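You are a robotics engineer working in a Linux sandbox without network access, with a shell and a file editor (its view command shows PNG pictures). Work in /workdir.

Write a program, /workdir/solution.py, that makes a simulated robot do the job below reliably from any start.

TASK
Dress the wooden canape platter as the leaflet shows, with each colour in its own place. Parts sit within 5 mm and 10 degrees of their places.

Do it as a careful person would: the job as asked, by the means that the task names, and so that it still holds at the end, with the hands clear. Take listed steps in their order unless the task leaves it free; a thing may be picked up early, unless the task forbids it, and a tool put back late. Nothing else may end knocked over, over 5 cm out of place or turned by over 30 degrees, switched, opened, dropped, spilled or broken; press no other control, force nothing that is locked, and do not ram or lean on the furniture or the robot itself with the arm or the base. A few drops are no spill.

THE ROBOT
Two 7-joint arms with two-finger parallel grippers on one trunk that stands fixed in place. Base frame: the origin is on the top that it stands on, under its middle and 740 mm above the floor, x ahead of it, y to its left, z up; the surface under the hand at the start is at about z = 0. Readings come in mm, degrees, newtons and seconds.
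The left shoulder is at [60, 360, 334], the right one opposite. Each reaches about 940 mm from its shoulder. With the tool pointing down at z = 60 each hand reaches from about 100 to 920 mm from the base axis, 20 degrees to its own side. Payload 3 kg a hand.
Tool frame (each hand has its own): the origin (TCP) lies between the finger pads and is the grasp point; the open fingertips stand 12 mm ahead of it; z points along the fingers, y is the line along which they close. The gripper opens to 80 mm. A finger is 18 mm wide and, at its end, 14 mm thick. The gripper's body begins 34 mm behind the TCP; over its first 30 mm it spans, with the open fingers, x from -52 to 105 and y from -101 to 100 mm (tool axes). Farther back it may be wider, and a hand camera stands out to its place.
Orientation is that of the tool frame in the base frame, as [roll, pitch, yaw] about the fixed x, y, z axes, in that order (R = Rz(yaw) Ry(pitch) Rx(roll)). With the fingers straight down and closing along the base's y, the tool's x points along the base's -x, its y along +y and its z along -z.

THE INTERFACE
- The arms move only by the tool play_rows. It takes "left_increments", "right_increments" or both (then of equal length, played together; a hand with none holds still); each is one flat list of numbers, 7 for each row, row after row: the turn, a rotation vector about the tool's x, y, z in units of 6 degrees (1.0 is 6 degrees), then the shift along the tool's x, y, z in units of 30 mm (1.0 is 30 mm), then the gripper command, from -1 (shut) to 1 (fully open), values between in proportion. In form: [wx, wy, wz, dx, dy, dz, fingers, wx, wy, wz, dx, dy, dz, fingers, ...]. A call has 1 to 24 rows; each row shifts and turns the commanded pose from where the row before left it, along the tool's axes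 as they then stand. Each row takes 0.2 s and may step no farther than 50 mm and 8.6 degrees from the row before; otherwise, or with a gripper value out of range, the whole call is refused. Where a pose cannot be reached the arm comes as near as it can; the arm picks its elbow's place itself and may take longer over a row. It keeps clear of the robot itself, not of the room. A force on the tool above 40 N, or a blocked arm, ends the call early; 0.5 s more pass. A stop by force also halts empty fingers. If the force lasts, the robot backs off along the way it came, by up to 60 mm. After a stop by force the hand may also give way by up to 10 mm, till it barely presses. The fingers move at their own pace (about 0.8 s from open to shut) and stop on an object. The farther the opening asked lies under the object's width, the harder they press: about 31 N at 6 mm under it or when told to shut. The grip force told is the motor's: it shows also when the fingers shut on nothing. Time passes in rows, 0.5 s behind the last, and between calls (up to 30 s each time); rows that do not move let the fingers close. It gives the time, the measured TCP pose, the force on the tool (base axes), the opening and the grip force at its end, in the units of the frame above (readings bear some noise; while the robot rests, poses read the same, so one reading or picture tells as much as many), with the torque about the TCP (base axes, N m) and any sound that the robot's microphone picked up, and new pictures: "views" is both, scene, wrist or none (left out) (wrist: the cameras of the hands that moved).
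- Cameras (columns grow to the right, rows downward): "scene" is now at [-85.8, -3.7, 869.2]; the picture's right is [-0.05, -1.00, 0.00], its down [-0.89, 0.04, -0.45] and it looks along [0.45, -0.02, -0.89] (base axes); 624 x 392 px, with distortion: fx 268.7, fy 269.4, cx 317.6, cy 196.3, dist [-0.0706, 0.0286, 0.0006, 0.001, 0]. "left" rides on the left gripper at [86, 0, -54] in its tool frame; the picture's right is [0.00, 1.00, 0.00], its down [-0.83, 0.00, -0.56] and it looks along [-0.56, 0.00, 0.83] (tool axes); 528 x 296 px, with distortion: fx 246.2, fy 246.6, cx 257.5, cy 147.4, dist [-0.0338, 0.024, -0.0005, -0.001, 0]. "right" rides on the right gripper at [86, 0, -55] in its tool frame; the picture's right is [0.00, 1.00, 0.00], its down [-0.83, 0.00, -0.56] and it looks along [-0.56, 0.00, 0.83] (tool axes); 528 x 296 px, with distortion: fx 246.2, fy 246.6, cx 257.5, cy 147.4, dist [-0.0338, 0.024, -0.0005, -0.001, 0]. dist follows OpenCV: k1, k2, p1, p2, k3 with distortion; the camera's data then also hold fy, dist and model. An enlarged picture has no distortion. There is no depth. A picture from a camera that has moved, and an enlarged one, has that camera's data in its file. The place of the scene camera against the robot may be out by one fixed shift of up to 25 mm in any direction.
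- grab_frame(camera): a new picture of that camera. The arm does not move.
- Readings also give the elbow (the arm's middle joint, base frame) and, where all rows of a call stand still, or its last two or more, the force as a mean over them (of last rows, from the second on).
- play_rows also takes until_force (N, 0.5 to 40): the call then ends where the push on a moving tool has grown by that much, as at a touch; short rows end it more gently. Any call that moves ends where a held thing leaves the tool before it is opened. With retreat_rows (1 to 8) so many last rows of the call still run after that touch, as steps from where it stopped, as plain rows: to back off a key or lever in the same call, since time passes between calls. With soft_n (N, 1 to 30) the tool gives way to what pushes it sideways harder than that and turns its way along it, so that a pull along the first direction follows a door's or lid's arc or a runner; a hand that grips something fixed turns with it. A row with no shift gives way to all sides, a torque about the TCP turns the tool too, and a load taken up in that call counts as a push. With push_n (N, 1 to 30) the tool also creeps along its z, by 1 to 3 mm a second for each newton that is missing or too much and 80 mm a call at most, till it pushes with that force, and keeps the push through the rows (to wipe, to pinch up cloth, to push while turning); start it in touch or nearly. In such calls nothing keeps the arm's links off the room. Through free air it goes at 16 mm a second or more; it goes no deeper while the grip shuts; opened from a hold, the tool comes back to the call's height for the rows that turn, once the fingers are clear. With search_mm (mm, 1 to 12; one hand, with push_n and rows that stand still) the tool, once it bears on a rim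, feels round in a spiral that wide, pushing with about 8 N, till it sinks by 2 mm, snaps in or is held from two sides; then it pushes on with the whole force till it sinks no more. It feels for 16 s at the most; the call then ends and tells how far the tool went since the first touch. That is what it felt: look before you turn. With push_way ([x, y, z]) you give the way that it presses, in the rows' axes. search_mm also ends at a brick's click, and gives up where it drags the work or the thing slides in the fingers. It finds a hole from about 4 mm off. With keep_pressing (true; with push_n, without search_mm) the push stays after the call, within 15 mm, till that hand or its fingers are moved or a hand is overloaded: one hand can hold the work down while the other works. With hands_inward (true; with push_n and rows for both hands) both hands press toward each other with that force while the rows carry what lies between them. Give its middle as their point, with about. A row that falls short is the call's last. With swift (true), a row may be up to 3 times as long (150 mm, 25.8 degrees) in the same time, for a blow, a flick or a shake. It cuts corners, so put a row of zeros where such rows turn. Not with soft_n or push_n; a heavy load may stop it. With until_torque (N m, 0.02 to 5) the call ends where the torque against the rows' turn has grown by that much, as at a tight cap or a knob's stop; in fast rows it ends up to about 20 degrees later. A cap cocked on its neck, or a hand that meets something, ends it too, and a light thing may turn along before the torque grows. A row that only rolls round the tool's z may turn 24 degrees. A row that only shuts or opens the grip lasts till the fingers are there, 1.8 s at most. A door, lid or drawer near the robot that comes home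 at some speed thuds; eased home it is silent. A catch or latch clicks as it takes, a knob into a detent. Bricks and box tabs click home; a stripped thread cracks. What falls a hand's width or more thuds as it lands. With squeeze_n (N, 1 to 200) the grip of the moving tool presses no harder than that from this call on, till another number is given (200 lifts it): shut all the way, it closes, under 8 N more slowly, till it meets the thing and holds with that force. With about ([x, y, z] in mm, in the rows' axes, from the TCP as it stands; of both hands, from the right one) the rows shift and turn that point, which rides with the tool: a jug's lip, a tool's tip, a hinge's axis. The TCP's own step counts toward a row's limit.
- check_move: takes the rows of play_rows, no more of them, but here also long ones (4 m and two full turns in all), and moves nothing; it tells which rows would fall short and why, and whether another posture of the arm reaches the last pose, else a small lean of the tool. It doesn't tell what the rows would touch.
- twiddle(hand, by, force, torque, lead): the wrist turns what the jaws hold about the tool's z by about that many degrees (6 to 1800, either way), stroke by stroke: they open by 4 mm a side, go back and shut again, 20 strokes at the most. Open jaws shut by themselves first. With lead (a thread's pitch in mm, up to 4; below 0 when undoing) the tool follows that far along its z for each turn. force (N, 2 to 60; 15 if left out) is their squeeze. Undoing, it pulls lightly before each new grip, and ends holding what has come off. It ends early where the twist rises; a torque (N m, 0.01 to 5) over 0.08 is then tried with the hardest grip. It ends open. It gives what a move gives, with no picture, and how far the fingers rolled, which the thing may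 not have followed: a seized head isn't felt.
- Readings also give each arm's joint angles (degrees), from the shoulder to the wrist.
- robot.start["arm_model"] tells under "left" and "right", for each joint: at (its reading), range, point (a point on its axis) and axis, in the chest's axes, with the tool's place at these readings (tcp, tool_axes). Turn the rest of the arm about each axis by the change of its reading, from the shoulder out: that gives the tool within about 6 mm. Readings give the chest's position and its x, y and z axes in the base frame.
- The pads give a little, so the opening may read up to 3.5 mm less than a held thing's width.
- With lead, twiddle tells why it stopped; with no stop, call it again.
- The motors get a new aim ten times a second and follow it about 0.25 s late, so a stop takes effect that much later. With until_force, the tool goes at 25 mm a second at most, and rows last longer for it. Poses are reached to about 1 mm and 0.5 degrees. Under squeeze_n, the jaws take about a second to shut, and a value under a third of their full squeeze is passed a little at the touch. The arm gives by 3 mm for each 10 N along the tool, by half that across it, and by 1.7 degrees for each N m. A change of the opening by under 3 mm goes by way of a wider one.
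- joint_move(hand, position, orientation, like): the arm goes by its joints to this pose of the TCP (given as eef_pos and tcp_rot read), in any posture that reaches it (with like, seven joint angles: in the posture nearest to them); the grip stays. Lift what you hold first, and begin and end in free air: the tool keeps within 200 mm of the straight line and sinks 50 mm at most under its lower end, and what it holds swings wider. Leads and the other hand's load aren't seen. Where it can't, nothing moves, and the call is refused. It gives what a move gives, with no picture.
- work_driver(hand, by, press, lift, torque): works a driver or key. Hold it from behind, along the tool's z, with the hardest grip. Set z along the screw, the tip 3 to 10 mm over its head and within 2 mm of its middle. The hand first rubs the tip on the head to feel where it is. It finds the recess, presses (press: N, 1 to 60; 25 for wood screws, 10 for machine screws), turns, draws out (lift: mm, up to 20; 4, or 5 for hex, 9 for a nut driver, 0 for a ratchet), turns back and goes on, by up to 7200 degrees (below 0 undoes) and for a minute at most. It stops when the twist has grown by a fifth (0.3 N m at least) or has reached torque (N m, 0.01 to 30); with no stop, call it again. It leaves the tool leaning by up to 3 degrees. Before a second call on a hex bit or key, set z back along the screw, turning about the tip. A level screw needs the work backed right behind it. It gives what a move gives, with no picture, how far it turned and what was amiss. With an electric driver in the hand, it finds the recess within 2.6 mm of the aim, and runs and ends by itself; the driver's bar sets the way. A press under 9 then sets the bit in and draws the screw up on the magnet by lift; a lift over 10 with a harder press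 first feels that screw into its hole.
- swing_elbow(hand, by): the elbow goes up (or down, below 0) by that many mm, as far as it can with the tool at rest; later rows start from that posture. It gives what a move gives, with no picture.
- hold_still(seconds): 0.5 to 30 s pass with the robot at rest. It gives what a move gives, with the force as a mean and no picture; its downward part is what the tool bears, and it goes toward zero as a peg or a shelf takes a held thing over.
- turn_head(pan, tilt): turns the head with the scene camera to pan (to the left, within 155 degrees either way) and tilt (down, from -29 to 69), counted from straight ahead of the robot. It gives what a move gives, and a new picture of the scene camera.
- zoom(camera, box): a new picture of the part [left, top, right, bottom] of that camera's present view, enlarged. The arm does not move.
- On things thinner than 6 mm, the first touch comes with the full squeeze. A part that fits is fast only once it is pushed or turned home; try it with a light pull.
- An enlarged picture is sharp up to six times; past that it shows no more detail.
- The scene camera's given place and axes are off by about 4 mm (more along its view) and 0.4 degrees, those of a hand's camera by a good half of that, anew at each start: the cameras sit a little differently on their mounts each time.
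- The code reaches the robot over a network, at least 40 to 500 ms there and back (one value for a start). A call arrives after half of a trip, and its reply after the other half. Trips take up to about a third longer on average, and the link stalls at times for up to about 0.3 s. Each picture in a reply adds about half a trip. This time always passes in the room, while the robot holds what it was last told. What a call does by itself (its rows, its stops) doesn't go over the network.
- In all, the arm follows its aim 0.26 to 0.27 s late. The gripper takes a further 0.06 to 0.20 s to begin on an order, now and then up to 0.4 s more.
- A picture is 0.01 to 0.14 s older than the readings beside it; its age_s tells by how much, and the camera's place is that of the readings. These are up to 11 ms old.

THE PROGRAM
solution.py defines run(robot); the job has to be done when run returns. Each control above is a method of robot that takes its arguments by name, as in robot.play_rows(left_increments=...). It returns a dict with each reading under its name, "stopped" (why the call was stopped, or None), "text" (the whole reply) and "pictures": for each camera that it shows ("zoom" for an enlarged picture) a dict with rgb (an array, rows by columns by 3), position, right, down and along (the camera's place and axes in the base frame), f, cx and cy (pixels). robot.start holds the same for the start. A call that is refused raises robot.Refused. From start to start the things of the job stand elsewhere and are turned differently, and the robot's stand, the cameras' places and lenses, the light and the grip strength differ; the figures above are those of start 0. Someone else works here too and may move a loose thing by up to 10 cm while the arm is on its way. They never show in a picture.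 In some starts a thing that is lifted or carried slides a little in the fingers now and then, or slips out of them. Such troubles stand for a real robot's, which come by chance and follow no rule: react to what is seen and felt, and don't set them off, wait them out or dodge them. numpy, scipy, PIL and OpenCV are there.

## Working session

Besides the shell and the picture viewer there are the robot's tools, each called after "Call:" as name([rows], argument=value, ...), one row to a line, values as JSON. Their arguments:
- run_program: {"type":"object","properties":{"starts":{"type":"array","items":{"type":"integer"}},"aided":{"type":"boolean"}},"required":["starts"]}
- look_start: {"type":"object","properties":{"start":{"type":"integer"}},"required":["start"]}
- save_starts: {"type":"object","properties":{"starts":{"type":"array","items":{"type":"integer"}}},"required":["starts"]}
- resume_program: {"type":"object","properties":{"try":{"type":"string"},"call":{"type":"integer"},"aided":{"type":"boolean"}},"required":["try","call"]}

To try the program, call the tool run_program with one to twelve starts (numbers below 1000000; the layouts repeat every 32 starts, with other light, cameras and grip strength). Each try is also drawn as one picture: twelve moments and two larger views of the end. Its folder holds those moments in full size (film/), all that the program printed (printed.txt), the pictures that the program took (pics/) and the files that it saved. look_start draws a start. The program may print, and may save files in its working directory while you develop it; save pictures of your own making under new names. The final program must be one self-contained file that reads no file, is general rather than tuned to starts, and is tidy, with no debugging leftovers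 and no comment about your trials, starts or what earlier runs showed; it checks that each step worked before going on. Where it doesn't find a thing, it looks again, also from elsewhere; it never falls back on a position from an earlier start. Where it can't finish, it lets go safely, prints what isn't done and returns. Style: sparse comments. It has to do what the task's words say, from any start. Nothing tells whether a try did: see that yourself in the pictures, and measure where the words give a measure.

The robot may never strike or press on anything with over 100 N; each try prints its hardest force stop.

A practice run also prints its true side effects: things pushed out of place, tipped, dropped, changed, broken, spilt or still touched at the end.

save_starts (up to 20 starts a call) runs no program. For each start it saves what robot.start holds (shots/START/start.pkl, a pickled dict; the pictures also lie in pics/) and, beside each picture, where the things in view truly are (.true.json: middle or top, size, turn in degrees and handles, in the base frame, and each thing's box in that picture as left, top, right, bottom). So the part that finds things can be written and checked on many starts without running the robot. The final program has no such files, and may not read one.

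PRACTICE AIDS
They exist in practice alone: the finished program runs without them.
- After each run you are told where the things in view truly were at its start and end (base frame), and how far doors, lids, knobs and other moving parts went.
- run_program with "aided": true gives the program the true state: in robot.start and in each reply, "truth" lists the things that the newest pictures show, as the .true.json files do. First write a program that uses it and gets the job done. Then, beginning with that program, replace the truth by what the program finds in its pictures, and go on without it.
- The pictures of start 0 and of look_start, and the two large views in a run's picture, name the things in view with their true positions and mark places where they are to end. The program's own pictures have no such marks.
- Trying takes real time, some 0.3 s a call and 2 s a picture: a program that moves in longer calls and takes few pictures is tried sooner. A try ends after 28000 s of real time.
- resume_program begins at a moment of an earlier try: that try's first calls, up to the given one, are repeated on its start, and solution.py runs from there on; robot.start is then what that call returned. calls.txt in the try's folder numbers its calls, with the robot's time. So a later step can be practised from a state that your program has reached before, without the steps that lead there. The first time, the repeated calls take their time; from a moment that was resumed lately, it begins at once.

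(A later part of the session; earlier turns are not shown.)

```bash
cd /workdir; cat src/h_plan.py src/h_q_grasp.py
```

```text
# ---------------------------------------------------------------- planning one arm's moves

class Planner:
    """Postures and ways for one arm, while the other stands still in the posture idle."""

    def __init__(self, world, arm, other, idle):
        self.world, self.arm, self.random = world, arm, np.random.default_rng()
        (p,), (R,) = other.pose(idle)
        self.idle = np.r_[other.body(idle)[0], [p + R @ [20, 0, -70]]], np.r_[other.radii, 130]

    def hand_room(self, p, R, opening, held=None, among=False):
        """The hand's least clearance at each pose; among lets the fingers down into trays and clutter."""
        local = np.vstack([PALM + [0, 0, 0, 1.5], fingers(opening)] + ([held.balls()] if held else []))
        among = (np.arange(len(local)) >= len(PALM)) & among
        return self.world.room(carried(local[:, :3], p, R), local[:, 3], among).min(1)

    def arm_room(self, q):
        """The links' least clearance, and the hand's from the robot, less a margin."""
        body, (p, R) = self.arm.body(q), self.arm.pose(q)
        coarse = np.vstack([PALM[26:], balls([0], [-45, 45], [-8], 22)])
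        hand = carried(coarse[:, :3], p, R)
        centres, radii = np.concatenate([body, hand], 1), np.r_[self.arm.radii, coarse[:, 3]]
        apart = length(centres[:, :, None] - self.idle[0]) - radii[:, None] - self.idle[1]
        rooms = [self.world.room(body[:, 4:], self.arm.radii[4:]).min(1), apart.min((1, 2)) - 20,
                 self.arm.own_room(body, hand, coarse[:, 3])]
        return np.min(rooms, 0) - 10

    def strain(self, q):
        """How awkward each posture is; infinite at a joint's limit."""
        spare = np.minimum(q - self.arm.low - [35, 45, 20, 12, 0, 25, 0], self.arm.high - [35, 0, 20, 0, 0, 0, 0] - q)
        twist = ((q[:, [0, 2, 4]] / [130, 100, 100]) ** 2).sum(1)
        return np.where(spare.min(1) > 4, 2 * np.exp(-spare / 10).sum(1) + twist, np.inf)

    def postures(self, p, R, near, tries=3, rise=0):
        """The best posture for each tool pose and its cost; it must be able to rise from there."""
        count, arm = len(p), self.arm
        seeds = self.random.normal([0, 15, 0, 120, 0, 55, 0], [50, 35, 60, 15, 60, 25, 0], (tries, count, 7))
        seeds[0] = [0, 15, 0, 120, 0, 55, 0]
        bearing = np.degrees(np.arctan2(p[:, 1] - arm.points[0, 1], p[:, 0] - arm.points[0, 0]))
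        seeds[..., 0] += np.sign(arm.axes[0, 2]) * bearing - seeds[..., 2] * 0.6
        seeds, p, R = seeds.reshape(-1, 7), np.tile(p, (tries, 1)), np.tile(R, (tries, 1, 1))
        left = arm.pose(seeds)[1].transpose(0, 2, 1) @ R
        roll = np.degrees(np.arctan2(left[:, 1, 0] - left[:, 0, 1], left[:, 0, 0] + left[:, 1, 1]))
        middle = (arm.low[6] + arm.high[6]) / 2
        seeds[:, 6] = (np.sign(arm.axes[6] @ arm.tool[:, 2]) * roll - middle + 180) % 360 - 180 + middle
        q, reached = arm.solve(p, R, np.clip(seeds, arm.low + 5, arm.high - 5), rounds=22, ease=0.25)
        cost = np.where(reached, self.strain(q) + length(q - near) / 150, np.inf)
        for lift in {0, rise}:
            good = np.isfinite(cost)
            if good.any():
                there, reached = arm.solve(p[good] + lift * UP, R[good], q[good], rounds=4)
                room = self.arm_room(there)
                usable = reached & (room > 0) & np.isfinite(self.strain(there)) & (np.abs(there - q[good]).max(1) < 30)
                cost[good] += np.where(usable, np.exp(-room / 15), np.inf)
        best = cost.reshape(tries, count).argmin(0) * count + np.arange(count)
        return q[best], cost[best]

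    def way(self, start, goal, opening, held):
        """Postures that lead from start to goal in straight joint moves, or None."""
        def room(q):
            return np.minimum(self.arm_room(q) + 8, self.hand_room(*self.arm.pose(q), opening, held))

        def free(q):
            needed = np.minimum(at_ends[0] - 2 + length(q - start) / 3, at_ends[1] - 2 + length(q - goal) / 3)
            return room(q) >= np.minimum(needed, 15)

        def passable(a, b):
            return free(np.linspace(a, b, int(length(b - a) / 2.5) + 2)).all()

        ends = np.array([start, goal])
        at_ends = room(ends)
        if passable(start, goal):
            return [goal]
        both = np.vstack([ends, ends, ends, ends, ends.mean(0), ends.mean(0)])
        p, R = self.arm.pose(both)
        raised = self.arm.solve(p + np.array([40, 40, 100, 100, 200, 200, 350, 350, 80, 200])[:, None] * UP, R, both, 10)[0]
        for spread in (15, 35, 60):
            blend = self.random.random((80, 1))
            extra = raised[2] * blend + raised[3] * (1 - blend) + self.random.normal(0, spread, (80, 7))
            nodes = np.clip(np.vstack([raised, PARKED, extra]), self.arm.low + 4, self.arm.high - 4)
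            nodes = np.vstack([ends, nodes[free(nodes) & np.isfinite(self.strain(nodes))]])
            spans, known = length(nodes[:, None] - nodes) + 20, set()
            for _ in range(120):
                total, before = dijkstra(spans, indices=0, return_predecessors=True)
                if np.isinf(total[1]):
                    break
                chain = [1]
                while chain[-1]:
                    chain.append(before[chain[-1]])
                for a, b in zip(chain, chain[1:]):
                    if (a, b) not in known and not passable(nodes[a], nodes[b]):
                        spans[a, b] = spans[b, a] = 0
                        break
                    known.add((a, b))
                else:
                    return list(nodes[chain[-2::-1]])
        return None

    def looks(self, target, distance, mount, near, wanted=None, tries=2):
        """Postures, best first, in which the camera has the target in sight; more of wanted in view is better."""
        frames, costs = [], []
        for lean in (0, 15, 30, 45):
            for bearing in self.random.uniform(0, 60) + np.arange(0, 360, 60 if lean else 360):
                for roll in range(0, 360, 30):
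                    frames.append(Rotation.from_rotvec(heading(bearing) * lean, degrees=True).as_matrix() @ turn("z", roll) @ DOWN)
                    costs.append((lean / 22) ** 2)
        frames, costs = np.array(frames), np.array(costs)
        eyes = target - frames @ unit(np.array([0, -0.12, 1])) * distance
        R = frames @ mount[1].T
        p = eyes - R @ mount[0]
        rays = target + (eyes - target)[:, None] * np.linspace(0.04, 0.9, 20)[:, None]
        hidden = np.min([screen.distance(rays).min(1) for screen in self.world.screens()], 0) < 5
        keep = np.flatnonzero(~hidden & (self.hand_room(p, R, 80) > 20))
        if not len(keep):
            return []
        q, cost = self.postures(p[keep], R[keep], near, tries)
        shade = length(rays[keep, :, None] - self.arm.body(q)[:, None]) - self.arm.radii
        idle = length(rays[keep, :, None] - self.idle[0]) - self.idle[1]
        cost += costs[keep] + np.where(np.minimum(shade.min((1, 2)), idle.min((1, 2))) > 10, 0, np.inf)
        if wanted is not None:
            x, y, z = np.einsum("nki,nij->jnk", wanted - eyes[keep, None], frames[keep])
            covered = ((np.abs(x) < z) & (y > -0.57 * z) & (y < 0.3 * z) & (x * x + y * y + z * z < SHARP ** 2)).sum(1)
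            cost -= 8 * covered / max(covered.max(), 1)
        return [(cost[k], q[k]) for k in np.argsort(cost)[:4] if np.isfinite(cost[k])]


# ---------------------------------------------------------------- planning a pick and a set-down

HOVER = 65
PAD = 3  # the middle of the pads lies this far ahead of the TCP
TURNS = turn("z", np.arange(0, 360, 10)[:, None])
DETOUR = 14  # the cost of putting a part aside and taking it up anew
DOUBTFUL = 40  # the cost of a pose in which the fingers will probably land on something


@dataclass(order=True)
class Hold:
    """How the fingers take a part: the tool's tilt from its axis, and where the middle of the pads lies."""
    cost: float
    tilt: float
    height: float
    shift: float = 0
    skew: float = 0
    lift: float = 0

    def width(self, part):
        """How wide the part is where the pads meet it."""
        if part.shape == "cone" and self.height < 56:
            return 2 * np.interp(self.height + 9, *part.profile.T)
        return part.width


@dataclass
class Stop:
    """A pose down among the things, and the posture that hovers over it."""
    cost: float
    p: np.ndarray
    R: np.ndarray
    opening: float
    hover: np.ndarray
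    direct: bool = True
    width: float = 0


def standing_hold(part, tilt, shift, lift=0):
    """A hold on a tart, cup or ball with the pads no lower than its place on the platter lets them be."""
    cosine, sine, _ = heading(tilt)
    under = min((9 - shift * sine) / cosine, (9 + shift * cosine * np.sign(sine)) / max(abs(sine), 0.1))
    lowest = {"tart": 7, "cup": 14, "ball": 6}[part.shape]
    return Hold((tilt / 22) ** 2 + 0.6 * abs(shift) + lift, tilt, lowest + under, shift, lift=lift)


def cone_hold(tilt, height, skew):
    """A hold on a lying cone; at a tilt of 80 the tool is upright."""
    return Hold(abs(abs(tilt) - 55) / 30 + (tilt > 0) + abs(height - 56) / 7 + abs(skew) / 4,
                tilt, height, 3 * np.sign(tilt) * (abs(tilt) > 70), skew)


def steady_holds(part):
    """The holds from which a part can go straight into its place, best first."""
    if part.shape == "cone" and part.lying:
        return sorted(cone_hold(*way) for way in lattice([-50, -35, 35, 50, 65, 80, 95, -80], [56, 48, 62], [0, 9, -9]))
    if part.shape == "cone":
        return [Hold(abs(tilt) / 20, tilt, 64) for tilt in (0, 15, -15, -30, 35, -45, 50)]
    ways = lattice([0, 14, -14, -26, 28, 42, -31, 53], [0, 4, -4, 7, -7])
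    return sorted(standing_hold(part, tilt, shift) for tilt, shift in ways
                  if not part.lying and not (part.shape == "tart" and (shift or tilt > 45)))


def makeshift_holds(part):
    """The holds that get a part out of a tight place, or onto its foot, so that it can be taken up anew."""
    if part.shape == "cone" and part.lying:
        ways = lattice([-35, -50, -65, -80, -95, -108, 35, 50, 65, 80, 95, 110], [14, 25, 38, 56, 68], [0, 22, -22, 42, -42])
        return [Hold(abs(abs(tilt) - 75) / 15 + abs(height - 50) / 20 + abs(skew) / 8, tilt, height, 0, skew)
                for tilt, height, skew in ways if abs(tilt) < 90 + 0.55 * (height - 14)]
    if part.shape == "cone":
        return steady_holds(part)
    if part.lying:  # the tool leans so that it can right the part by leaning the other way
        fallen = angle(part.axis, UP)
        return [Hold(cost + lift, lean - np.sign(lean) * fallen, part.profile[-1, 0] / 2, lift=lift)
                for cost, lean in ((0, 48), (1, 40), (1, -28), (3, 28), (4, -18), (6, 14), (9, -1), (9, 1))
                for lift in (0, 7, 12) if lift < 10 or fallen > 135]
    ways = lattice([0, 14, -14, -26, 28, 42, -31, 50, 53, 56], [0, 2, 4, -4, 7, -7], [0, 3, 6])
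    return [standing_hold(part, tilt, shift, lift) for tilt, shift, lift in ways
            if not lift or (tilt > 45 and part.shape == "ball" and lift + shift < 9)]


def grips(part, hold):
    """The tool's poses for one hold, from every side that lets it point down."""
    frames = swing(UP, part.axis) @ TURNS
    R = frames @ turn("yx", [hold.tilt, hold.skew]) @ DOWN
    p = part.foot + hold.height * part.axis + hold.shift * frames[:, :, 0] + hold.lift * UP - PAD * R[:, :, 2]
    steep = (R[:, 2, 2] < -0.55) & (np.abs(R[:, 2, 1]) < 0.36)
    p, R = p[steep], R[steep]
    tips = carried(lattice([-9, 9], np.array([-1, 1]) * (hold.width(part) / 2 + 12), [12]), p, R)
    return p + np.maximum(max(part.bottom, 0) + 2.5 - tips[..., 2].min(1), 0)[:, None] * UP, R


def in_tool(part, p, R):
    return part.moved(R.T, -R.T @ p)


class Handler(Planner):
    def cramp(self, p, R, opening):
        """The cost of the straight way down to each pose; infinite where the hand would touch something."""
        cost = np.zeros(len(p))
        for was, axes in self.world.blocked:
            alike = (length(p - was) < 20) & (np.abs(R[:, :, 1] @ axes[:, 1]) > 0.96) & (R[:, :, 2] @ axes[:, 2] > 0.98)
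            cost += DOUBTFUL * alike
        corner = p + R @ [-52, 0, -34]  # the robot keeps this corner of the gripper well away from the arms' feet
        tight = np.where(np.hypot(corner[:, 0] - 60, np.abs(corner[:, 1]) - 360) > 102, 0, np.inf)
        for lift in (0, 7, 20, 35, 50):
            free = np.isfinite(tight)
            room = self.hand_room(p[free] + lift * UP, R[free], opening, among=True)
            tight[free] = np.maximum(tight[free], np.where(room > 0.5, 5 * np.exp(-room / 4) * (lift > 0), np.inf))
        local = fingers(opening)
        room = self.world.from_low(carried(local[:, :3], p, R), self.world.from_clutter, CLUTTER) - local[:, 3]
        return cost + tight + 3 * ramp(room.min(1), 8, 2) + DOUBTFUL * ramp(room, 1, -3).max(1)

    def best_stop(self, p, R, openings, costs, near, limit=np.inf):
        """The cheapest of these poses that the arm can take, if it costs less than limit."""
        best, order = None, np.argsort(costs)
        for some in np.split(order, range(36, len(order), 36)):
            some = some[costs[some] + 1 < limit]
            if not len(some):
                break
            q, cost = self.postures(p[some], R[some], near, tries=max(3, 24 // len(some)), rise=HOVER)
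            cost += costs[some]
            k, j = cost.argmin(), some[cost.argmin()]
            if cost[k] < limit:
                hover = self.arm.solve(p[j:j + 1] + HOVER * UP, R[j:j + 1], q[k:k + 1], 8)[0][0]
                best, limit = Stop(cost[k], p[j], R[j], openings[j], hover), cost[k]
        return best

    def pick_up(self, part, holds, near, rough=None, limit=np.inf):
        """The best stop for any of these holds; rough tells how uneven the ground looks at given points."""
        poses = [grips(part, hold) for hold in holds]
        p, R = (np.concatenate(column) for column in zip(*poses))
        prices, widths, skews = np.repeat([(hold.cost, hold.width(part), np.radians(abs(hold.skew))) for hold in holds],
                                          [len(pose[0]) for pose in poses], 0).T
        spans = (widths + 18 * np.sin(skews)) / np.cos(skews)
        costs, openings = np.full(len(p), np.inf), np.zeros(len(p))
        for span in np.unique(spans):
            some, usable = np.flatnonzero(spans == span), np.minimum(span + np.array([24, 15, 9]), 80)
            tight = np.array([self.cramp(p[some], R[some], opening) for opening in usable])
            for cost, opening in zip(tight, usable if rough else ()):
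                across = opening / 2 + np.array([0, 5, 10, 15])
                cost += rough(carried(lattice([-9, -3, 3, 9], np.r_[across, -across], [12]), p[some], R[some])).mean(1)
            costs[some], openings[some] = tight.min(0), usable[tight.argmin(0)]
        stop = self.best_stop(p, R, openings, costs + prices + 10 * R[:, 2, 1] ** 2, near, limit)
        return stop and replace(stop, width=widths[length(p - stop.p).argmin()])

    def set_down(self, held, R, middle, near):
        """The best pose, turned from R in plan, that puts the held part's middle there or as little above as can be."""
        R, opening = TURNS @ R, held.width + 11
        p, costs = middle - R @ held.middle, np.full(len(R), np.inf)
        tips = carried(lattice([-9, 9], [-opening / 2 - 14, opening / 2 + 14], [12]), p, R)
        least = max(self.world.ground(middle) + 1.5 - tips[..., 2].min(), 0)
        for drop in least + np.array([0, 1, 2, 3.5]):
            left = np.isinf(costs)
            p[left, 2] = (middle - R[left] @ held.middle)[:, 2] + drop
            costs[left] = self.cramp(p[left], R[left], opening) + (drop / 2) ** 2
        return self.best_stop(p, R, np.full(len(R), opening), costs, near)

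    def transfer(self, part, target, near, rough=None):
        """The best stop for picking up a part that is meant for target, with the cost of the whole way; or None."""
        best, limit = None, 2 * DETOUR
        for hold in steady_holds(part):
            first = hold.cost + 2.5 < limit and self.pick_up(part, [hold], near, rough, limit - 1)
            if first:
                held = in_tool(part, first.p, first.R)
                second = self.set_down(held, swing(held.axis, UP), target.middle, first.hover)
                if second and first.cost + second.cost < limit:
                    limit = first.cost + second.cost
                    best = replace(first, cost=limit)
        if limit > DETOUR + 2:
            first = self.pick_up(part, makeshift_holds(part), near, rough, limit - DETOUR if best else np.inf)
            if first:
                return replace(first, cost=first.cost + DETOUR, direct=False)
        return best

    def amid(self, loose):
        """This planner in a world with other loose parts."""
        twin = copy(self)
        twin.world = copy(self.world)
        twin.world.loose = loose
        return twin

    def aside(self, held, R, near):
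        """A stop that puts the held part on bare table, well clear of everything and not far from the platter.

        The tool leans as in R, or as nearly so as the table lets it.
        """
        world, spots, hand = self.world, self.world.grid.points[::3, ::3].reshape(-1, 3), np.vstack([PALM, fingers(60)])
        ease = Rotation.from_rotvec(3 * unit(np.cross(R[:, 2], -UP)), degrees=True).as_matrix()
        while R[2, 2] > -0.9 and (hand[:, :3] @ R[2] - hand[:, 3]).min() < held.moved(R, np.zeros(3)).bottom + 1:
            R = ease @ R
        part = held.moved(R, np.zeros(3))
        clear, tall = (np.minimum(world.room(spots + z * UP, 0, floor=False), most) for z, most in ((12, 90), (130, 170)))
        worth = clear + 0.4 * tall - 0.12 * length(spots - [*world.platter[:2], 0]) - 0.2 * np.maximum(240 - spots[:, 0], 0)
        worth[clear < length(part.middle - part.foot) + 22] = -FAR
        for _ in range(8):
            k = worth.argmax()
            stop = worth[k] > -FAR and self.set_down(held, R, spots[k] + (part.middle[2] - part.bottom) * UP, near)
            if stop:
                return stop
            worth[length(spots - spots[k]) < 70] = -FAR
        raise Trouble("there is no free spot on the table")
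```

```bash
cd /workdir; cat src/i_hand.py src/j_job.py
```

```text
# ---------------------------------------------------------------- moving and looking

PARKED = np.array([0.0, -34, 0, 109, 0, 120, 0])
SQUEEZE = 10


class Trouble(Exception):
    """A step did not work out."""


class NoWay(Trouble):
    """The arm cannot get there; nothing has happened."""


class Slipped(Trouble):
    def __init__(self, text, place):
        super().__init__(text)
        self.place = place * [1, 1, 0]


class Link:
    """The robot and its latest readings."""

    def __init__(self, robot):
        self.robot, self.state = robot, robot.start

    def call(self, control, **arguments):
        try:
            self.state = getattr(self.robot, control)(**arguments)
        except self.robot.Refused as refusal:
            raise NoWay(f"{control} was refused: {refusal}") from None
        return self.state["stopped"]


class Hand:
    def __init__(self, link, name):
        self.link, self.name, self.arm = link, name, Arm(link.state, name)
        self.grip, self.held, self.taken, self.tint = 80.0, None, None, None
        self.mount = camera_mount(link.state["pictures"][name], self.pose, self.opening)

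    @property
    def pose(self):
        angles = self.link.state[f"{self.name}_tcp_rot"]
        return np.array(self.link.state[f"{self.name}_eef_pos"]), turn("xyz", angles)

    @property
    def joints(self):
        return np.array(self.link.state[f"{self.name}_joint angles"])

    @property
    def opening(self):
        return self.link.state[f"{self.name}_opening"]

    @property
    def parked(self):
        return length(self.pose[0] - self.arm.pose(PARKED)[0][0]) < 15

    @property
    def load(self):
        """The held part in the base frame."""
        p, R = self.pose
        return self.held.moved(R, p)

    def move(self, control, **arguments):
        stopped = self.link.call(control, **arguments)
        if self.held and (self.opening < 10 or "left the tool" in (stopped or "")):
            kind, self.held = self.held.kind, None
            raise Slipped(f"the {kind} slipped out of the fingers", self.pose[0])
        return stopped

    def rows(self, rows, **options):
        flat = [float(value) for row in rows for value in (*row, self.grip / 40 - 1)]
        return self.move("play_rows", **{f"{self.name}_increments": flat}, **options)

    def line(self, p, R=None, step=20, **options):
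        """Move straight to a pose; tells why the move was stopped, if it was."""
        here, axes = self.pose
        spin = np.zeros(3) if R is None else Rotation.from_matrix(axes.T @ R).as_rotvec(degrees=True)
        count = int(min(max(length(p - here) / step, length(spin) / 5) + 1, 24))
        rows = []
        for _ in range(count):
            rows.append([*(spin / count / 6), *((p - here) @ axes / count / 30)])
            axes = axes @ Rotation.from_rotvec(spin / count, degrees=True).as_matrix()
        return self.rows(rows, **options)

    def rise(self, by, step=20):
        return self.line(self.pose[0] + by * UP, step=step)

    def set_fingers(self, opening):
        if abs(min(opening, 80) - self.grip) > 0.5:
            self.grip = min(opening, 80)
            self.rows([np.zeros(6)] * 2, squeeze_n=SQUEEZE)

    def joint_move(self, goal):
        """Go straight through joint space, in steps short enough to leave the robot no other way."""
        start = self.joints
        if np.abs(goal - start).max() < 0.3:
            return
        for q in np.linspace(start, goal, int(np.abs((goal - start) / [40, 40, 50, 40, 70, 70, 120]).max()) + 2)[1:]:
            (p,), (R,) = self.arm.pose(q)
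            stopped = self.move("joint_move", hand=self.name, position=p.tolist(), like=q.tolist(),
                                orientation=Rotation.from_matrix(R).as_euler("xyz", degrees=True).tolist())
            if stopped:
                raise Trouble(stopped)

    def view(self):
        picture = self.link.robot.grab_frame(camera=self.name)["pictures"][self.name]
        view = View(picture, self.pose, self.opening, self.mount, self.tint)
        if self.tint is None:
            self.tint = view.tint
        return view

    def enlarged(self, view, point, radius):
        """An enlarged picture of what lies around a point in this hand's present view."""
        middle, half = view.project(point), radius * view.focal / length(view.position - point)
        box = np.clip([middle - half, middle + half], 0, view.open.shape[::-1]).astype(int)
        picture = self.link.robot.zoom(camera=self.name, box=box.ravel().tolist())["pictures"]["zoom"]
        return View(picture, self.pose, self.opening, (self.mount[0], self.pose[1].T @ camera_axes(picture)), self.tint)


# ---------------------------------------------------------------- getting about

class Scout:
    """Brings the hands and their cameras to where they are needed; one arm works while the other is parked."""

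    def __init__(self, robot):
        self.link = Link(robot)
        self.hands = [Hand(self.link, name) for name in ("left", "right")]
        self.world = None

    def other(self, hand):
        return self.hands[1 - self.hands.index(hand)]

    def planner(self, hand):
        return Handler(self.world, hand.arm, self.other(hand).arm, PARKED)

    def change_cost(self, hand):
        return 0 if self.other(hand).parked else 1.5

    def travel(self, hand, goal):
        other = self.other(hand)
        if goal is not PARKED and not other.parked:
            self.travel(other, PARKED)
        way = Planner(self.world, hand.arm, other.arm, other.joints).way(hand.joints, goal, hand.opening, hand.held)
        if way is None:
            raise NoWay("there is no free way")
        for q in way:
            hand.joint_move(q)

    def view(self, hand):
        """A picture of the table, less what the arms, the tall things and the held part hide of it."""
        view = hand.view()
        for solid in self.world.hulls():
            view.hide(solid)
        for each in self.hands:
            body = np.c_[each.arm.body(each.joints)[0], each.arm.radii + 5]
            for k in range(len(body) - (4 if each is hand else 1)):
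                view.hide(body[k:k + 2])
        return view.without([hand.load] if hand.held else [])

    def look(self, target, distance, hands=None, wanted=None):
        """A picture of the target by whichever hand gets it most easily."""
        for tries, scale in ((2, 1), (6, 1.3), (6, 1.8)):
            options = [(cost + self.change_cost(hand), hand, q) for hand in hands or self.hands for cost, q
                       in self.planner(hand).looks(target, distance * scale, hand.mount, hand.joints, wanted, tries)]
            for _, hand, q in sorted(options, key=lambda option: option[0])[:3]:
                try:
                    self.travel(hand, q)
                except NoWay:
                    continue
                if not hand.held:
                    hand.set_fingers(80)
                return self.view(hand)
        raise NoWay("no camera can be brought over that place")

    def take_in_room(self):
        for hand in self.hands:
            hand.set_fingers(80)
            hand.rise(max(480 - hand.pose[0][2], 0), step=35)
            hand.joint_move(PARKED)
        views = [hand.view() for hand in self.hands]
        back, right = find_walls(views)
        leaflets = find_leaflets(views, back, right)
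        platter, _ = find_platter(views, (back - 640, right + 250), (leaflets[0][0] - 60, right + 950))
        self.world = world = World(back, right, leaflets, platter)
        for view in views:
            for solid in world.hulls():
                view.hide(solid)
            world.note_table(view)

    def locate_platter(self, hands=None):
        """Find the platter's place anew from above; tells how far it has moved, and gives the last picture."""
        world, before = self.world, self.world.platter
        for reach, distance in ((130, 290), (300, 450), (500, 560)):
            corners = on_platter(world.platter, lattice(np.linspace(-150, 150, 7), [-70, 70], [DECK]))
            views = []
            for group in hands or [self.hands]:
                with suppress(NoWay):
                    views.append(self.look(corners.mean(0), distance, group, corners))
            if not views:
                continue
            bare = [view.without(world.loose + world.placed) for view in views]
            platter, shares = fit_outline(bare, platter_outline, world.platter, [5, 5, 2], [6, 3, 2])
            if shares.min() < 0.6 or not platter_shows(bare[-1], platter):
                platter, share = find_platter(views, world.platter[:2] - reach, world.platter[:2] + reach)
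                note("platter found anew", platter, share, shares)
                if share < 0.5:
                    continue
            moved = length(on_platter(platter, [(-108, 0, 0), (108, 0, 0)]) - on_platter(before, [(-108, 0, 0), (108, 0, 0)])).max()
            note("platter", platter, shares, moved)
            if hands or moved > 2.5:
                world.platter = platter
            for view in views:
                world.note_table(view)
            return moved, views[-1]
        raise Trouble("the platter is not to be found")

    def search(self, enough, around=None):
        """Look over the table until enough() holds: first around a given point, then the most hidden part."""
        world = self.world
        grid = Grid((world.back - 880, world.right + 30), (world.back - 30, world.right + 1250), 20)
        cells = grid.points + 12 * UP
        unseen = np.min([screen.distance(cells) for screen in world.screens()], 0) > 0
        likely = Block([world.back - 760, world.right + 110, -FAR], [FAR, world.right + 1080, FAR]).distance(cells) < 0
        weight = 0.15 + likely + (0 if around is None else 10 * (length(cells - around) < 200))
        while unseen.any() and not enough():
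            crowd = ndimage.gaussian_filter(unseen * weight, 5, mode="constant") * unseen
            target = cells.reshape(-1, 3)[crowd.argmax()]
            with suppress(NoWay):
                view = self.look(target, 420, wanted=cells[unseen & (weight > 0.3 * crowd.max())])
                world.take_stock(view)
                in_sight = view.at(cv2.erode(view.open, np.ones((15, 15)), borderValue=0), cells) > 0.99
                unseen &= ~(in_sight & (length(cells - view.position) < SHARP))
            unseen &= length(cells - target) > 50
```

```bash
cd /workdir; cat src/k_work.py src/z_dev.py
```

```text
# ---------------------------------------------------------------- the job

class Job(Scout):
    def __init__(self, robot):
        super().__init__(robot)
        self.failed_at, self.lost_at = [], None

    def failures(self, part):
        return sum(length(part.middle - place) < 25 for place in self.failed_at)

    def plan(self, part, target, hands, rough=None):
        """The hand that best brings the part to target, and its stop; no stop if none can take it up."""
        options = [(hand, self.planner(hand).transfer(part, target, hand.joints, rough)) for hand in hands]
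        return min(options, key=lambda option: option[1].cost + self.change_cost(option[0]) if option[1] else FAR)

    def choose(self, target):
        """The part to deal with next for a target; those that have given trouble come last."""
        world = self.world

        def candidates():
            return [part for part in world.loose if part.kind == target.kind]

        def hemmed_in(cone):
            rest = [part for part in world.loose if part is cone] + [target]
            return not any(self.planner(hand).amid(rest).pick_up(cone, makeshift_holds(cone), hand.joints, limit=10)
                           for hand in self.hands)

        self.search(candidates, self.lost_at)
        if not candidates():
            raise Trouble(f"no {target.kind} is to be found")
        near = sorted(world.loose, key=lambda part: length(part.middle - target.middle))
        for part in near:  # a cone in its hole stands in the way of getting at those that lie close by
            if part.shape == target.shape == "cone" and length(part.middle - target.middle) < 240:
                if part.lying and self.failures(part) < 2 and hemmed_in(part):
                    return part
        return min((part for part in near if part.kind == target.kind), key=self.failures)

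    def study(self, part, target):
        """Look closely at a part. Gives it as now seen, with the best hand and stop for picking it up."""
        world, kind = self.world, part.kind
        place = self.lost_at = part.middle
        hand, stop = self.plan(part, target, self.hands)
        view = self.look(place, 250, [hand] if stop else None)
        self.settle_leaflets(view, place)
        world.take_stock(view)
        part = min((part for part in world.loose if part.kind == kind), key=lambda part: length(part.middle - place), default=None)
        if part is None or length(part.middle - place) > 130:
            raise Trouble(f"the {kind} has gone from its place")
        if part.shape == "cup" and kind in world.tumbled and abs(part.axis[2]) > 0.8:
            part = self.which_way_up(part)
        hand, stop = self.plan(part, target, [hand], roughness(view))
        if stop is None or stop.cost > 9:
            hand, stop = self.plan(part, target, self.hands, roughness(view))
        note("plan", part.kind, hand.name, part.middle, stop and (round(stop.cost, 1), stop.direct, stop.R[:, 2].round(2) * 100, round(stop.opening)))
        return part, hand, stop

    def which_way_up(self, cup):
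        """A standing cup, upright or upside down as a close look shows it."""
        view = self.look(cup.middle, 220)
        hand = min(self.hands, key=lambda hand: length(hand.pose[0] - view.tool[0]))
        if open_above(hand.enlarged(view, cup.middle + 10 * UP, 20), cup) == cup.lying:
            self.world.loose.remove(cup)
            cup = cup.reversed()
            self.world.loose.append(cup)
        note("way up", cup.kind, cup.axis)
        return cup

    def settle_leaflets(self, view, place):
        """Refine the place of a leaflet that stands near the work."""
        world = self.world
        for k, leaflet in enumerate(world.leaflets):
            if leaflet_block(leaflet).distance(place) < 140:
                bare = copy(view)
                bare.open = view.unmasked
                bare = bare.without(world.loose)
                fitted, (share,) = fit_outline([bare], leaflet_outline, leaflet, [0.5, 0.5, 0.08], [5, 3, 2])
                note("leaflet", k, leaflet, fitted - leaflet, share)
                if share > 0.5:
                    world.leaflets[k] = fitted

    def lower(self, hand, p, R):
        """Go straight down to a pose, feeling for a touch; tells how far above it the hand stopped."""
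        hand.line(p + max(hand.pose[0][2] - p[2], 8) * UP, R)
        touch = hand.line(p + 8 * UP, R, step=5, until_force=3)
        if not touch:
            hand.line(p + 7 * UP, R)
            touch = hand.line(p, R, step=1, until_force=3)
        miss = hand.pose[0] - p
        note("lowered", miss, bool(touch))
        return miss[2] if length(miss[:2]) < 3 else HOVER

    def approach(self, hand, stop):
        try:
            self.travel(hand, stop.hover)
        except NoWay:
            self.world.blocked.append((stop.p, stop.R))
            raise

    def pick_up(self, hand, part, stop):
        world = self.world
        self.approach(hand, stop)
        hand.set_fingers(stop.opening)
        view = hand.view()
        seen = fit_part([view], part, [4, 4, 1.5] + ([1, 4] if part.lying else [0.5, 0.5]), [8, 4, 2])
        note("hover", seen, view)
        if seen.score < 0.3 or length(seen.middle - part.middle) > 6:
            world.loose.remove(part)
            raise Trouble(f"the {part.kind} is no longer where it was")
        R = swing(part.axis, seen.axis) @ stop.R
        p = seen.middle + R @ stop.R.T @ (stop.p - part.middle)
        p[2] = max(p[2], stop.p[2] - 1)
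        short = self.lower(hand, p, R)
        if short > 3.5:
            world.blocked.append((stop.p, stop.R))
            hand.line(p + HOVER * UP, R)
            raise Trouble(f"the fingers do not get down to the {part.kind}")
        hand.set_fingers(0)
        world.loose.remove(part)
        note("shut", hand.opening)
        if abs(hand.opening + 1 - stop.width) > (7.5 if part.shape == "cone" else 3.5):
            hand.set_fingers(stop.opening)
            hand.rise(HOVER)
            raise Trouble(f"the {part.kind} was not caught")
        hand.held, hand.taken = in_tool(seen, *hand.pose), R
        hand.held.foot[1] -= (hand.held.foot - hand.held.axis * (hand.held.foot @ hand.held.axis))[1]
        hand.rise(HOVER, step=10)

    def check_hold(self, hand):
        """Look how the part sits in the fingers. Gives the picture, and whether the part has clearly slid."""
        view, expected, (p, R) = hand.view(), hand.load, hand.pose
        seen = unmoved = fit_part([view], expected, [0.5, 0.3, 0.5, 0.5, 0.3], [6, 4], R)
        if unmoved.score < 0.5 and expected.shape != "cone":  # too little of a held cone shows; a touch tells if it has slid
            pivot = p + PAD * R[:, 2]
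            turns = [R @ turn("y", swung) @ R.T for swung in (0, -12, 12, -25, 25)]
            fits = [fit_part([view], expected.moved(T, pivot - T @ pivot), [3, 0.5, 3, 4, 1], [14, 6, 4], R) for T in turns]
            seen = max(fits, key=lambda fit: fit.score - angle(fit.axis, expected.axis) / 150)
        note("held", seen, view, hand, unmoved.score)
        slid = seen.score > max(unmoved.score + 0.25, 0.55)
        if slid:
            hand.held = in_tool(seen, p, R)
        return view.without([hand.load]), slid

    def release(self, hand, stop):
        hand.held = None
        hand.set_fingers(stop.opening)
        hand.rise(HOVER, step=10)

    def put_aside(self, hand):
        """Lay the held part on a free spot of the table."""
        R = hand.taken if hand.held.shape == "cone" else swing(hand.held.axis, UP)
        stop = self.planner(hand).aside(hand.held, R, hand.joints)
        note("aside", stop.p)
        self.approach(hand, stop)
        self.lower(hand, stop.p - 2 * UP, stop.R)
        self.world.loose.append(hand.load)
        self.release(hand, stop)

    def set_down(self, hand, slot):
        world, sure = self.world, False
        for _ in range(5):
            target = world.place(slot)
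            stop = self.planner(hand).set_down(hand.held, swing(hand.held.axis, UP), target.middle, hand.joints)
            if stop is None:
                break
            self.approach(hand, stop)
            view, slid = self.check_hold(hand)
            if slid:
                continue
            if not sure and not platter_shows(view.without(world.placed + world.loose), world.platter):
                sure = self.locate_platter()[0] < 2.5
                continue
            if self.lower(hand, stop.p, stop.R) < (10 if target.shape == "cone" else 4):
                return self.release(hand, stop)
            hand.line(stop.p + HOVER * UP, stop.R)
            if self.locate_platter()[0] < 2.5:
                break
        raise Trouble(f"the {slot.kind} does not go into its place")

    def sighting(self, slot, view):
        """A slot's part as the picture shows it, and how far it is from its place."""
        target = self.world.place(slot)
        seen = fit_part([view], target, [3, 3, 0.2, 0.1, 0.1], [8, 4, 2])
        note("placed", seen, view, target)
        return seen, length(seen.middle - target.middle) if seen.score > 0.3 else FAR

    def confirm(self, slot, view):
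        """Whether a slot's part is in its place. A doubt is settled from above; a part that sits badly counts as loose."""
        slot.filled = True
        for look in (lambda: view, lambda: self.locate_platter()[1], lambda: self.look(self.world.place(slot).middle, 190)):
            seen, off = self.sighting(slot, look())
            if off < (6 if seen.shape == "cone" else 4.2):
                return True
        slot.filled = False
        if off < FAR:
            self.world.loose.append(seen)
        self.lost_at = seen.middle
        return False

    def fill(self, slot):
        """One go at filling a slot; what lies in its way is taken off first."""
        target = self.world.place(slot)
        bulk = target.balls()
        strays = [part for part in self.world.loose if (part.distance(bulk[:, :3]) < bulk[:, 3] + 5).any()]
        part = max(strays, key=lambda part: part.middle[2]) if strays else self.choose(target)
        self.failed_at.append(part.middle)
        part, hand, stop = self.study(part, target)
        if stop is None:
            raise Trouble(f"no hand can take up the {part.kind}")
        self.pick_up(hand, part, stop)
        if not stop.direct or part.kind != slot.kind or len(strays) > 1:
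            return self.put_aside(hand)
        self.set_down(hand, slot)
        if not self.confirm(slot, hand.view()):
            raise Trouble(f"the {slot.kind} does not sit in its place")

    def recover(self, trouble):
        """After a mishap, get the hands empty and clear; if it came with a part in hand, see what the platter holds."""
        upset = any(hand.held for hand in self.hands)
        for _ in range(5):
            print(trouble)
            if isinstance(trouble, Slipped):
                upset, self.lost_at = True, trouble.place
            try:
                for hand in self.hands:
                    if hand.pose[0][2] < 70:
                        hand.rise(HOVER, step=10)
                    if hand.held:
                        self.put_aside(hand)
                return upset and self.inspect()
            except Trouble as next_trouble:
                trouble = next_trouble
        raise trouble

    def inspect(self):
        """See from above what the platter holds; a fallen part may have landed in place, or knocked another off."""
        world = self.world
        _, view = self.locate_platter()
        for top, upcoming in list(world.stacks()):
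            astray = upcoming and upcoming.kind in world.lacking() and SHAPE[upcoming.kind] != "cup"
            seen, off = self.sighting(upcoming, view) if astray else (None, FAR)
            if off < 3 and seen.score > 0.6:
                upcoming.filled = True
            elif top and not self.confirm(top, view):
                print(f"the {top.kind} has left its place")
                world.tumbled.add(top.kind)
        world.take_stock(view)

    def dress(self):
        self.take_in_room()
        self.locate_platter([[hand] for hand in self.hands])
        world = self.world
        self.search(lambda: not world.lacking())
        note("stock", world)
        tries = dict.fromkeys(world.slots, 0)
        while step := next((step for step in world.steps if not all(slot.filled for slot in step)), None):
            slot = min((slot for slot in step if not slot.filled), key=lambda slot: tries[slot] // 3)
            tries[slot] += 1
            if tries[slot] > 12:
                raise Trouble(f"the {slot.kind} cannot be put in its place")
            try:
                self.fill(slot)
                if all(slot.filled for slot in step):
                    self.inspect()
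            except Trouble as trouble:
                world.tumbled.add(slot.kind)
                self.recover(trouble)

    def leave(self):
        """Let go of anything still held, as low as it will go, and take the hands away."""
        for hand in self.hands:
            with suppress(Trouble):
                if hand.held:
                    hand.line(hand.pose[0] - hand.load.bottom * UP, until_force=3)
                    hand.held = None
                    hand.set_fingers(hand.opening + 15)
                    hand.rise(HOVER)
            with suppress(Trouble):
                self.travel(hand, PARKED)


def run(robot):
    job = Job(robot)
    try:
        job.dress()
    except Trouble as trouble:
        print("Giving up:", trouble)
    if job.world is None:
        return print("Not done: nothing is on the platter.")
    job.leave()
    missing = [slot.kind for slot in job.world.slots if not slot.filled]
    print(f"Not done: the platter lacks {', '.join(missing)}." if missing else "The platter is dressed.")


import pickle, time, traceback
np.set_printoptions(precision=1, suppress=True, linewidth=200)
LOG, LINES, JOB, T0 = [], [], [], time.time()
KIND = {'tart shell': 'tart', 'beetroot cup': 'beetroot', 'cucumber cup': 'cucumber', 'mozzarella pearl': 'mozzarella', 'cherry tomato': 'tomato', 'salmon cone': 'salmon', 'avocado cone': 'avocado'}
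_print = print
def log(*a):
    LINES.append(f"[{JOB[0].link.state['clock']:.0f}s v{len(LOG) - 1}] " + " ".join(str(x) for x in a) if JOB else str(a))
def print(*a):
    log("PRINT", *a); _print(*a)
def _dev_view(self):
    reply = self.link.robot.grab_frame(camera=self.name)
    picture = reply["pictures"][self.name]
    view = View(picture, self.pose, self.opening, self.mount, self.tint)
    if self.tint is None:
        self.tint = view.tint
    if LOG: LOG[-1]["open"] = np.packbits(LOG[-1].pop("view").open > 0)
    LOG.append(dict(pic={k: v for k, v in picture.items() if k != "rgb"}, hand=self.name, r={k: v for k, v in self.link.state.items() if k not in ("pictures", "arm_model")}, truth=reply.get("truth"), mount=self.mount, tint=self.tint, view=view, notes=[]))
    return view
Hand.view = _dev_view
_call = Link.call
def _dev_call(self, control, **a):
    try:
        s = _call(self, control, **a)
    except Trouble as e:
        log("REFUSED", str(e)[:12], np.round(self.state[a["hand"] + "_joint angles"]) if "like" in a else "", np.round(a.get("like", 0)), np.round(a.get("position", 0))); raise
    if time.time() - T0 > 6000: raise RuntimeError("dev time limit")
    if control == "joint_move":
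        d = np.array(self.state[a["hand"] + "_joint angles"]) - a["like"]
        if np.abs(d).max() > 8 and abs(d[0] + d[2]) + np.abs(d[3:]).max() > 8: log("posture", a["hand"], np.round(a["like"]), np.round(d))
    if s and "as was asked" not in s: log("stopped", control, s[:150])
    if "short" in self.state["text"]: log("short", control, [l for l in self.state["text"].split("\n") if "short" in l][0][:200])
    return s
Link.call = _dev_call
_init = Job.__init__
def _dev_init(self, robot):
    _init(self, robot); JOB.append(self)
Job.__init__ = _dev_init
def _true(part):
    T = [t for t in LOG[-1]["truth"] or [] if KIND.get(t["name"]) == part.kind]
    if not T: return None
    t = min(T, key=lambda t: length(part.middle - t["centre"]))
    return t
def _cmp(part):
    t = _true(part)
    return "" if t is None or length(part.middle - t["centre"]) > 60 else f"err {part.middle - t['centre']} true tilt {t.get('tilt')} yaw {t.get('yaw')}"
def _ty(part): return f"tilt {angle(part.axis, UP):.1f} yaw {np.degrees(np.arctan2(part.axis[1], part.axis[0])):.1f}"
def note(what, *a):
    if what in ("hover", "held", "placed"):
        part = a[0]; extra = ""
        LOG[-1]["notes"].append((what, part.kind, part.foot, part.axis))
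        if what == "held":
            p, R = a[2].pose; prior = a[2].held.moved(R, p)
            LOG[-1]["notes"].append(("prior", part.kind, prior.foot, prior.axis))
            extra = f"| shift(tool) {(part.middle - prior.middle) @ R} prior {_ty(prior)} {_cmp(prior)[:24]} open {a[2].opening} s0 {a[3]:.2f}"
        if what == "placed": extra = f"| off {part.middle - a[2].middle}"
        log(what, part.kind, LOG[-1]["hand"], part.middle, _ty(part), f"score {part.score:.2f}", _cmp(part), extra)
    elif what == "stock":
        log("platter", a[0].platter, [(t["centre"], t["yaw"]) for e in LOG for t in e["truth"] or [] if "platter" in t["name"]][-1:])
        for p in a[0].loose: log("  stock", p.kind, p.middle, _ty(p), f"{p.score:.2f} {p.seen_from:.0f}")
    else:
        log(what, *a)
_run = run
def run(robot):
    t0 = time.time()
    try:
        _run(robot)
    except Exception:
        _print(traceback.format_exc()[-700:]); log(traceback.format_exc())
    finally:
        log("real", round(time.time() - t0), "cpu", round(time.process_time()), "MB", __import__("resource").getrusage(0).ru_maxrss // 1024)
        open("log.txt", "w").write("\n".join(LINES) + "\n")
        LOG[-1]["open"] = np.packbits(LOG[-1].pop("view").open > 0)
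        w = JOB[0].world
        pickle.dump(dict(log=LOG, room=(w.back, w.right, w.leaflets, w.platter), wood=w.wood, trays=w.from_tray, clutter=w.from_clutter), open("out.pkl", "wb"))
```

```bash
cd /workdir; cat tmp/an.py | head -60; cat tmp/lg.sh; cat tmp/w.py; cat tmp/t9.py; cat tmp/t7.py; cat tmp/x_cones.py
```

```text
# python tmp/an.py run [from_view] [to_view] [all]  : anomalies only
import sys,re
run=sys.argv[1]; lo=int(sys.argv[2]) if len(sys.argv)>2 else 0; hi=int(sys.argv[3]) if len(sys.argv)>3 else 9999; every=len(sys.argv)>4
for l in open(f'/workdir/runs/{run}/log.txt'):
    m=re.match(r'\[(\d+)s v(-?\d+)\] (.*)',l)
    if not m: print(l.rstrip()[:160]); continue
    v=int(m[2]); t=m[3]
    if not lo<=v<=hi or t.startswith('  stock') or t.startswith('leaflet'): continue
    t=re.sub(r'np\.float64|array|np\.','',t); t=re.sub(r'\s+',' ',t).replace('[ ','[').replace(' ]',']').replace('true tilt','T').replace('score','s').replace('shift(tool)','sh').replace('. ',' ').replace('.]',']').replace('.,',',')
    num=lambda s:[float(x) for x in re.findall(r'-?\d+\.?\d*',s)]
    w=t.split()[0]; show=True
    if w in('hover','held','placed'):
        e=re.findall(r'err \[([^\]]*)\]',t); s=float(re.search(r' s ([\d.]+)',t)[1]); T=re.search(r' T (\d+)',t)
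        big=any(max(map(abs,num(x)))>3.2 for x in e if num(x))
        tilt=w!='hover' and T and int(T[1])>4 and t.split()[1] not in('mozzarella','tomato')
        s0=re.search(r's0 ([\d.]+)',t); off=re.search(r'off \[([^\]]*)\]',t)
        show=big or s<0.4 or tilt or (s0 and float(s0[1])<0.5 and s>float(s0[1])+.2) or (off and sum(x*x for x in num(off[1]))>16)
        if t.split()[1] not in('salmon','avocado'): t=re.sub(r' yaw -?[\d.]+','',t)
        t=re.sub(r'prior tilt [\d.]+( yaw -?[\d.]+)?','prior',t); t=re.sub(r'\] t[rue ]*t?[ilt]* open','] open',t)
    elif w=='plan': c=re.search(r'\(\(?([\d.]+)',t); show=not c or float(c[1])>12
    elif w=='lowered': show=abs(num(t)[2])>3.4
    elif w=='shut': show=False
    elif w=='platter': show='anew' in t or num(t)[-1]>2.5 and 'middle' not in t and '([' not in t
    if w=='stopped': t=re.sub(r'stopped (\w+) stopped (in row \d+ )?',r'STOP \1 ',t)[:90]
    if show or every: print(f'v{v}',t[:175])
#!/bin/sh
# lg.sh run pattern before after
grep -E "$2" -B${3:-0} -A${4:-0} /workdir/runs/$1/log.txt | grep -v "  stock" | sed -e 's/true tilt/T/; s/score/s/; s/shift(tool)/sh/; s/  */ /g; s/play_rows stopped in//; s/the force on the tool changed.*/FORCE/' | cut -c1-200
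exec(open('/workdir/tmp/dev.py').read())
ST=pickle.load(open('/workdir/shots/0/start.pkl','rb')); ARM={h:Arm(ST,h) for h in('left','right')}
def world_of(run):
    o=rawlog(run); w=World(*o['room']); w.wood,w.from_tray,w.from_clutter=o['wood'],o['trays'],o['clutter']; return o,w
def handler(w,h): return Handler(w,ARM[h],ARM['left' if h=='right' else 'right'],PARKED)
exec(open('/workdir/tmp/w.py').read())
import re
runs=sys.argv[1:]
for run in runs:
    o,w=world_of(run); cones=[]
    for l in open(f'/workdir/runs/{run}/log.txt'):
        m=re.search(r'stock (salmon|avocado) \[(.*?)\] tilt ([\d.]+) yaw (-?[\d.]+)',l)
        if m:
            c=np.array(m[2].split(),float); t,y=np.radians(float(m[3])),float(m[4]); ax=np.sin(t)*heading(y)+np.cos(t)*UP; cones.append(Part(m[1],c-45*ax,ax))
    for s in w.slots[:12]: s.filled=True
    out=[]; t0=time.time()
    for c in cones:
        if not c.lying: continue
        res=[]
        for state in (0,1):
            for s in w.slots[12:]: s.filled=False
            w.loose=cones if state==0 else [c]
            if state:
                for s in sorted(w.slots[12:],key=lambda s:length(w.place(s).middle-c.middle))[:3]: s.filled=True
            best=None
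            for h in sorted(ARM,key=lambda h:-ARM[h].side*c.middle[1]):
                s=handler(w,h).pick_up(c,makeshift_holds(c),PARKED,limit=best.cost if best else np.inf); best=s or best
                if best and best.cost<8: break
            res.append(f'{best.cost:.0f}/w{best.width:.0f}' if best else 'NONE')
        out.append(f'({c.middle[0]:.0f},{c.middle[1]:.0f}) '+' '.join(res))
    print(run[4:],' | '.join(out),f'{time.time()-t0:.0f}s',flush=True)
exec(open('/workdir/tmp/w.py').read())
o,w=world_of('023_start71')
part=Part('tomato',np.array([178.,-365,0.3])); w.loose=[part]
pl=handler(w,'right'); H=np.vstack([PALM+[0,0,0,1.5],fingers(32)])
for hold in holds(part):
    if hold.tilt==53 and hold.shift>0:
        p,R=grips(part,hold)
        for a,b in zip(p,R):
            if b[0,2]<-0.6:
                c=H[:,:3]@b.T+a; r=w.room(c,H[:,3],np.arange(len(H))>=len(PALM)); k=r.argmin(); print(hold.shift,b[:,2],a,round(r[k],1),H[k],c[k],'tray',w.grid.look_up(w.from_tray,c[k]),'clut',w.grid.look_up(w.from_clutter,c[k]))
im=np.stack([w.wood*120,(w.from_tray<0)*255,(w.from_clutter<0)*255],-1).astype(np.uint8)[::-1,::-1]
Image.fromarray(cv2.resize(im,None,fx=3,fy=3,interpolation=0)).save('/workdir/tmp/g.png')

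def _cones(self):
    self.take_in_room(); self.locate_platter([[hand] for hand in self.hands]); world = self.world
    self.search(lambda: not world.lacking()); note("stock", world)
    for slot in world.slots[:12]: slot.filled = True
    self.inspect = lambda: 0; self.take_in_room = lambda: 0; lp = self.locate_platter
    self.locate_platter = lambda hands=None: (0, None) if hands else lp()
    _dress(self)

def _around(self, part, hand, n=4):
    for k in range(n):
        pl = self.planner(hand); out = []
        for _ in range(3):
            yaw = 90 * k + 20 + 30 * _; R = turn("z", yaw) @ turn("y", 0 if k % 2 else 25) @ DOWN
            p = part.middle + 65 * UP if k % 2 else part.middle - R @ hand.mount[0] - R @ hand.mount[1][:, 2] * 250
            q, c = pl.postures(p[None], R[None], hand.joints, 12)
            if np.isfinite(c[0]) and pl.hand_room(p[None], R[None], 80)[0] > 5:
                with suppress(NoWay):
                    self.travel(hand, q[0]); hand.set_fingers(60); v = hand.view()
                    note("hover", fit_part([v], part, [4, 4, 1, 1, 6], [12, 6, 3, 2]), v); break

def _turn_over(self, part, tilt, height, lean, lift=0):
    world = self.world
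    opts = [(self.planner(h).pick_up(part, Hold(0, tilt, height), h.joints), h) for h in self.hands]
    stop, hand = min((o for o in opts if o[0]), key=lambda o: o[0].cost)
    self.pick_up(hand, part, stop)
    R = turn("y", lean) @ DOWN; held = hand.held
    if lift: hand.held = Part(held.kind, held.foot - lift * R[2], held.axis)
    stop = self.planner(hand).aside(hand.held, R, hand.joints); hand.held = held
    self.approach(hand, stop); self.lower(hand, stop.p - 2 * UP, stop.R); load = hand.load
    self.release(hand, stop); v = hand.view(); t = _true(load); log("turned", load.kind, _ty(load), t and (t["centre"], t["tilt"], t["yaw"]))
    return hand, load, t

def _flips(self):
    self.take_in_room(); world = self.world; self.leave = lambda: 0
    self.search(lambda: not world.lacking())
    def room(c):
        w = copy(world); w.loose = [p for p in world.loose if p is not c]
        return w.room(c.middle[None], 0, floor=False)[0] - 0.5 * max(0, 230 - c.middle[0])
    for kind in ("beetroot", "cucumber", "tart"):
      try:
        part = max((p for p in world.loose if p.kind == kind), key=room)
        view = self.look(part.middle, 250); world.take_stock(view); part = min(world.loose, key=lambda p: length(p.middle - part.middle))
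        if kind != "tart":
            hand, load, t = _turn_over(self, part, 45, 20, -40)
            axis = unit(load.axis * [1, 1, 0]); part = Part(kind, np.array(t["centre"]) - 10.5 * axis, axis); world.loose.append(part)
            _around(self, part, hand)
            part = fit_part([self.look(part.middle, 200, [hand])], part, [4, 4, 1, 1, 10], [12, 6, 3, 2]); world.loose[-1] = part
            hand, load, t = _turn_over(self, part, 138, 10.5, -40)
        else:
            hand, load, t = _turn_over(self, part, -30, 17, 100, 45)
        part = Part(kind, np.r_[t["centre"][:2], part.profile[-1, 0] + 0.3], -UP); world.loose.append(part)
        _around(self, part, hand)
        for _ in range(2):
            if t["tilt"] < 20: break
            hand, stop = self.plan(part, world.place(world.slots[0]), self.hands); note("plan", hand.name, stop.cost, stop.R[:, 2] * 100, stop.direct)
            self.pick_up(hand, part, stop); v = hand.view(); t = _true(hand.load); log("lifted", t and t["tilt"], hand.opening)
            self.put_aside(hand); part = world.loose[-1]; v = hand.view(); t = _true(part); log("righted", _ty(part), part.middle, t and (t["centre"], t["tilt"]))
            axis = unit(part.axis * [1, 1, 0]); part = world.loose[-1] = Part(kind, np.array(t["centre"]) - 10.5 * axis, axis)
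      except Exception as e:
        log(traceback.format_exc()[-300:])
        for hand in self.hands:
            if hand.held: self.put_aside(hand)

_dress = Job.dress
def _switch(self):
    c = [t["centre"] for t in self.link.state["truth"] if "platter" in t["name"]]
    (_flips if c and any(length(np.array(c[0][:2]) - k) < 3 for k in FLIP) else _cones)(self)
Job.dress = _switch
```

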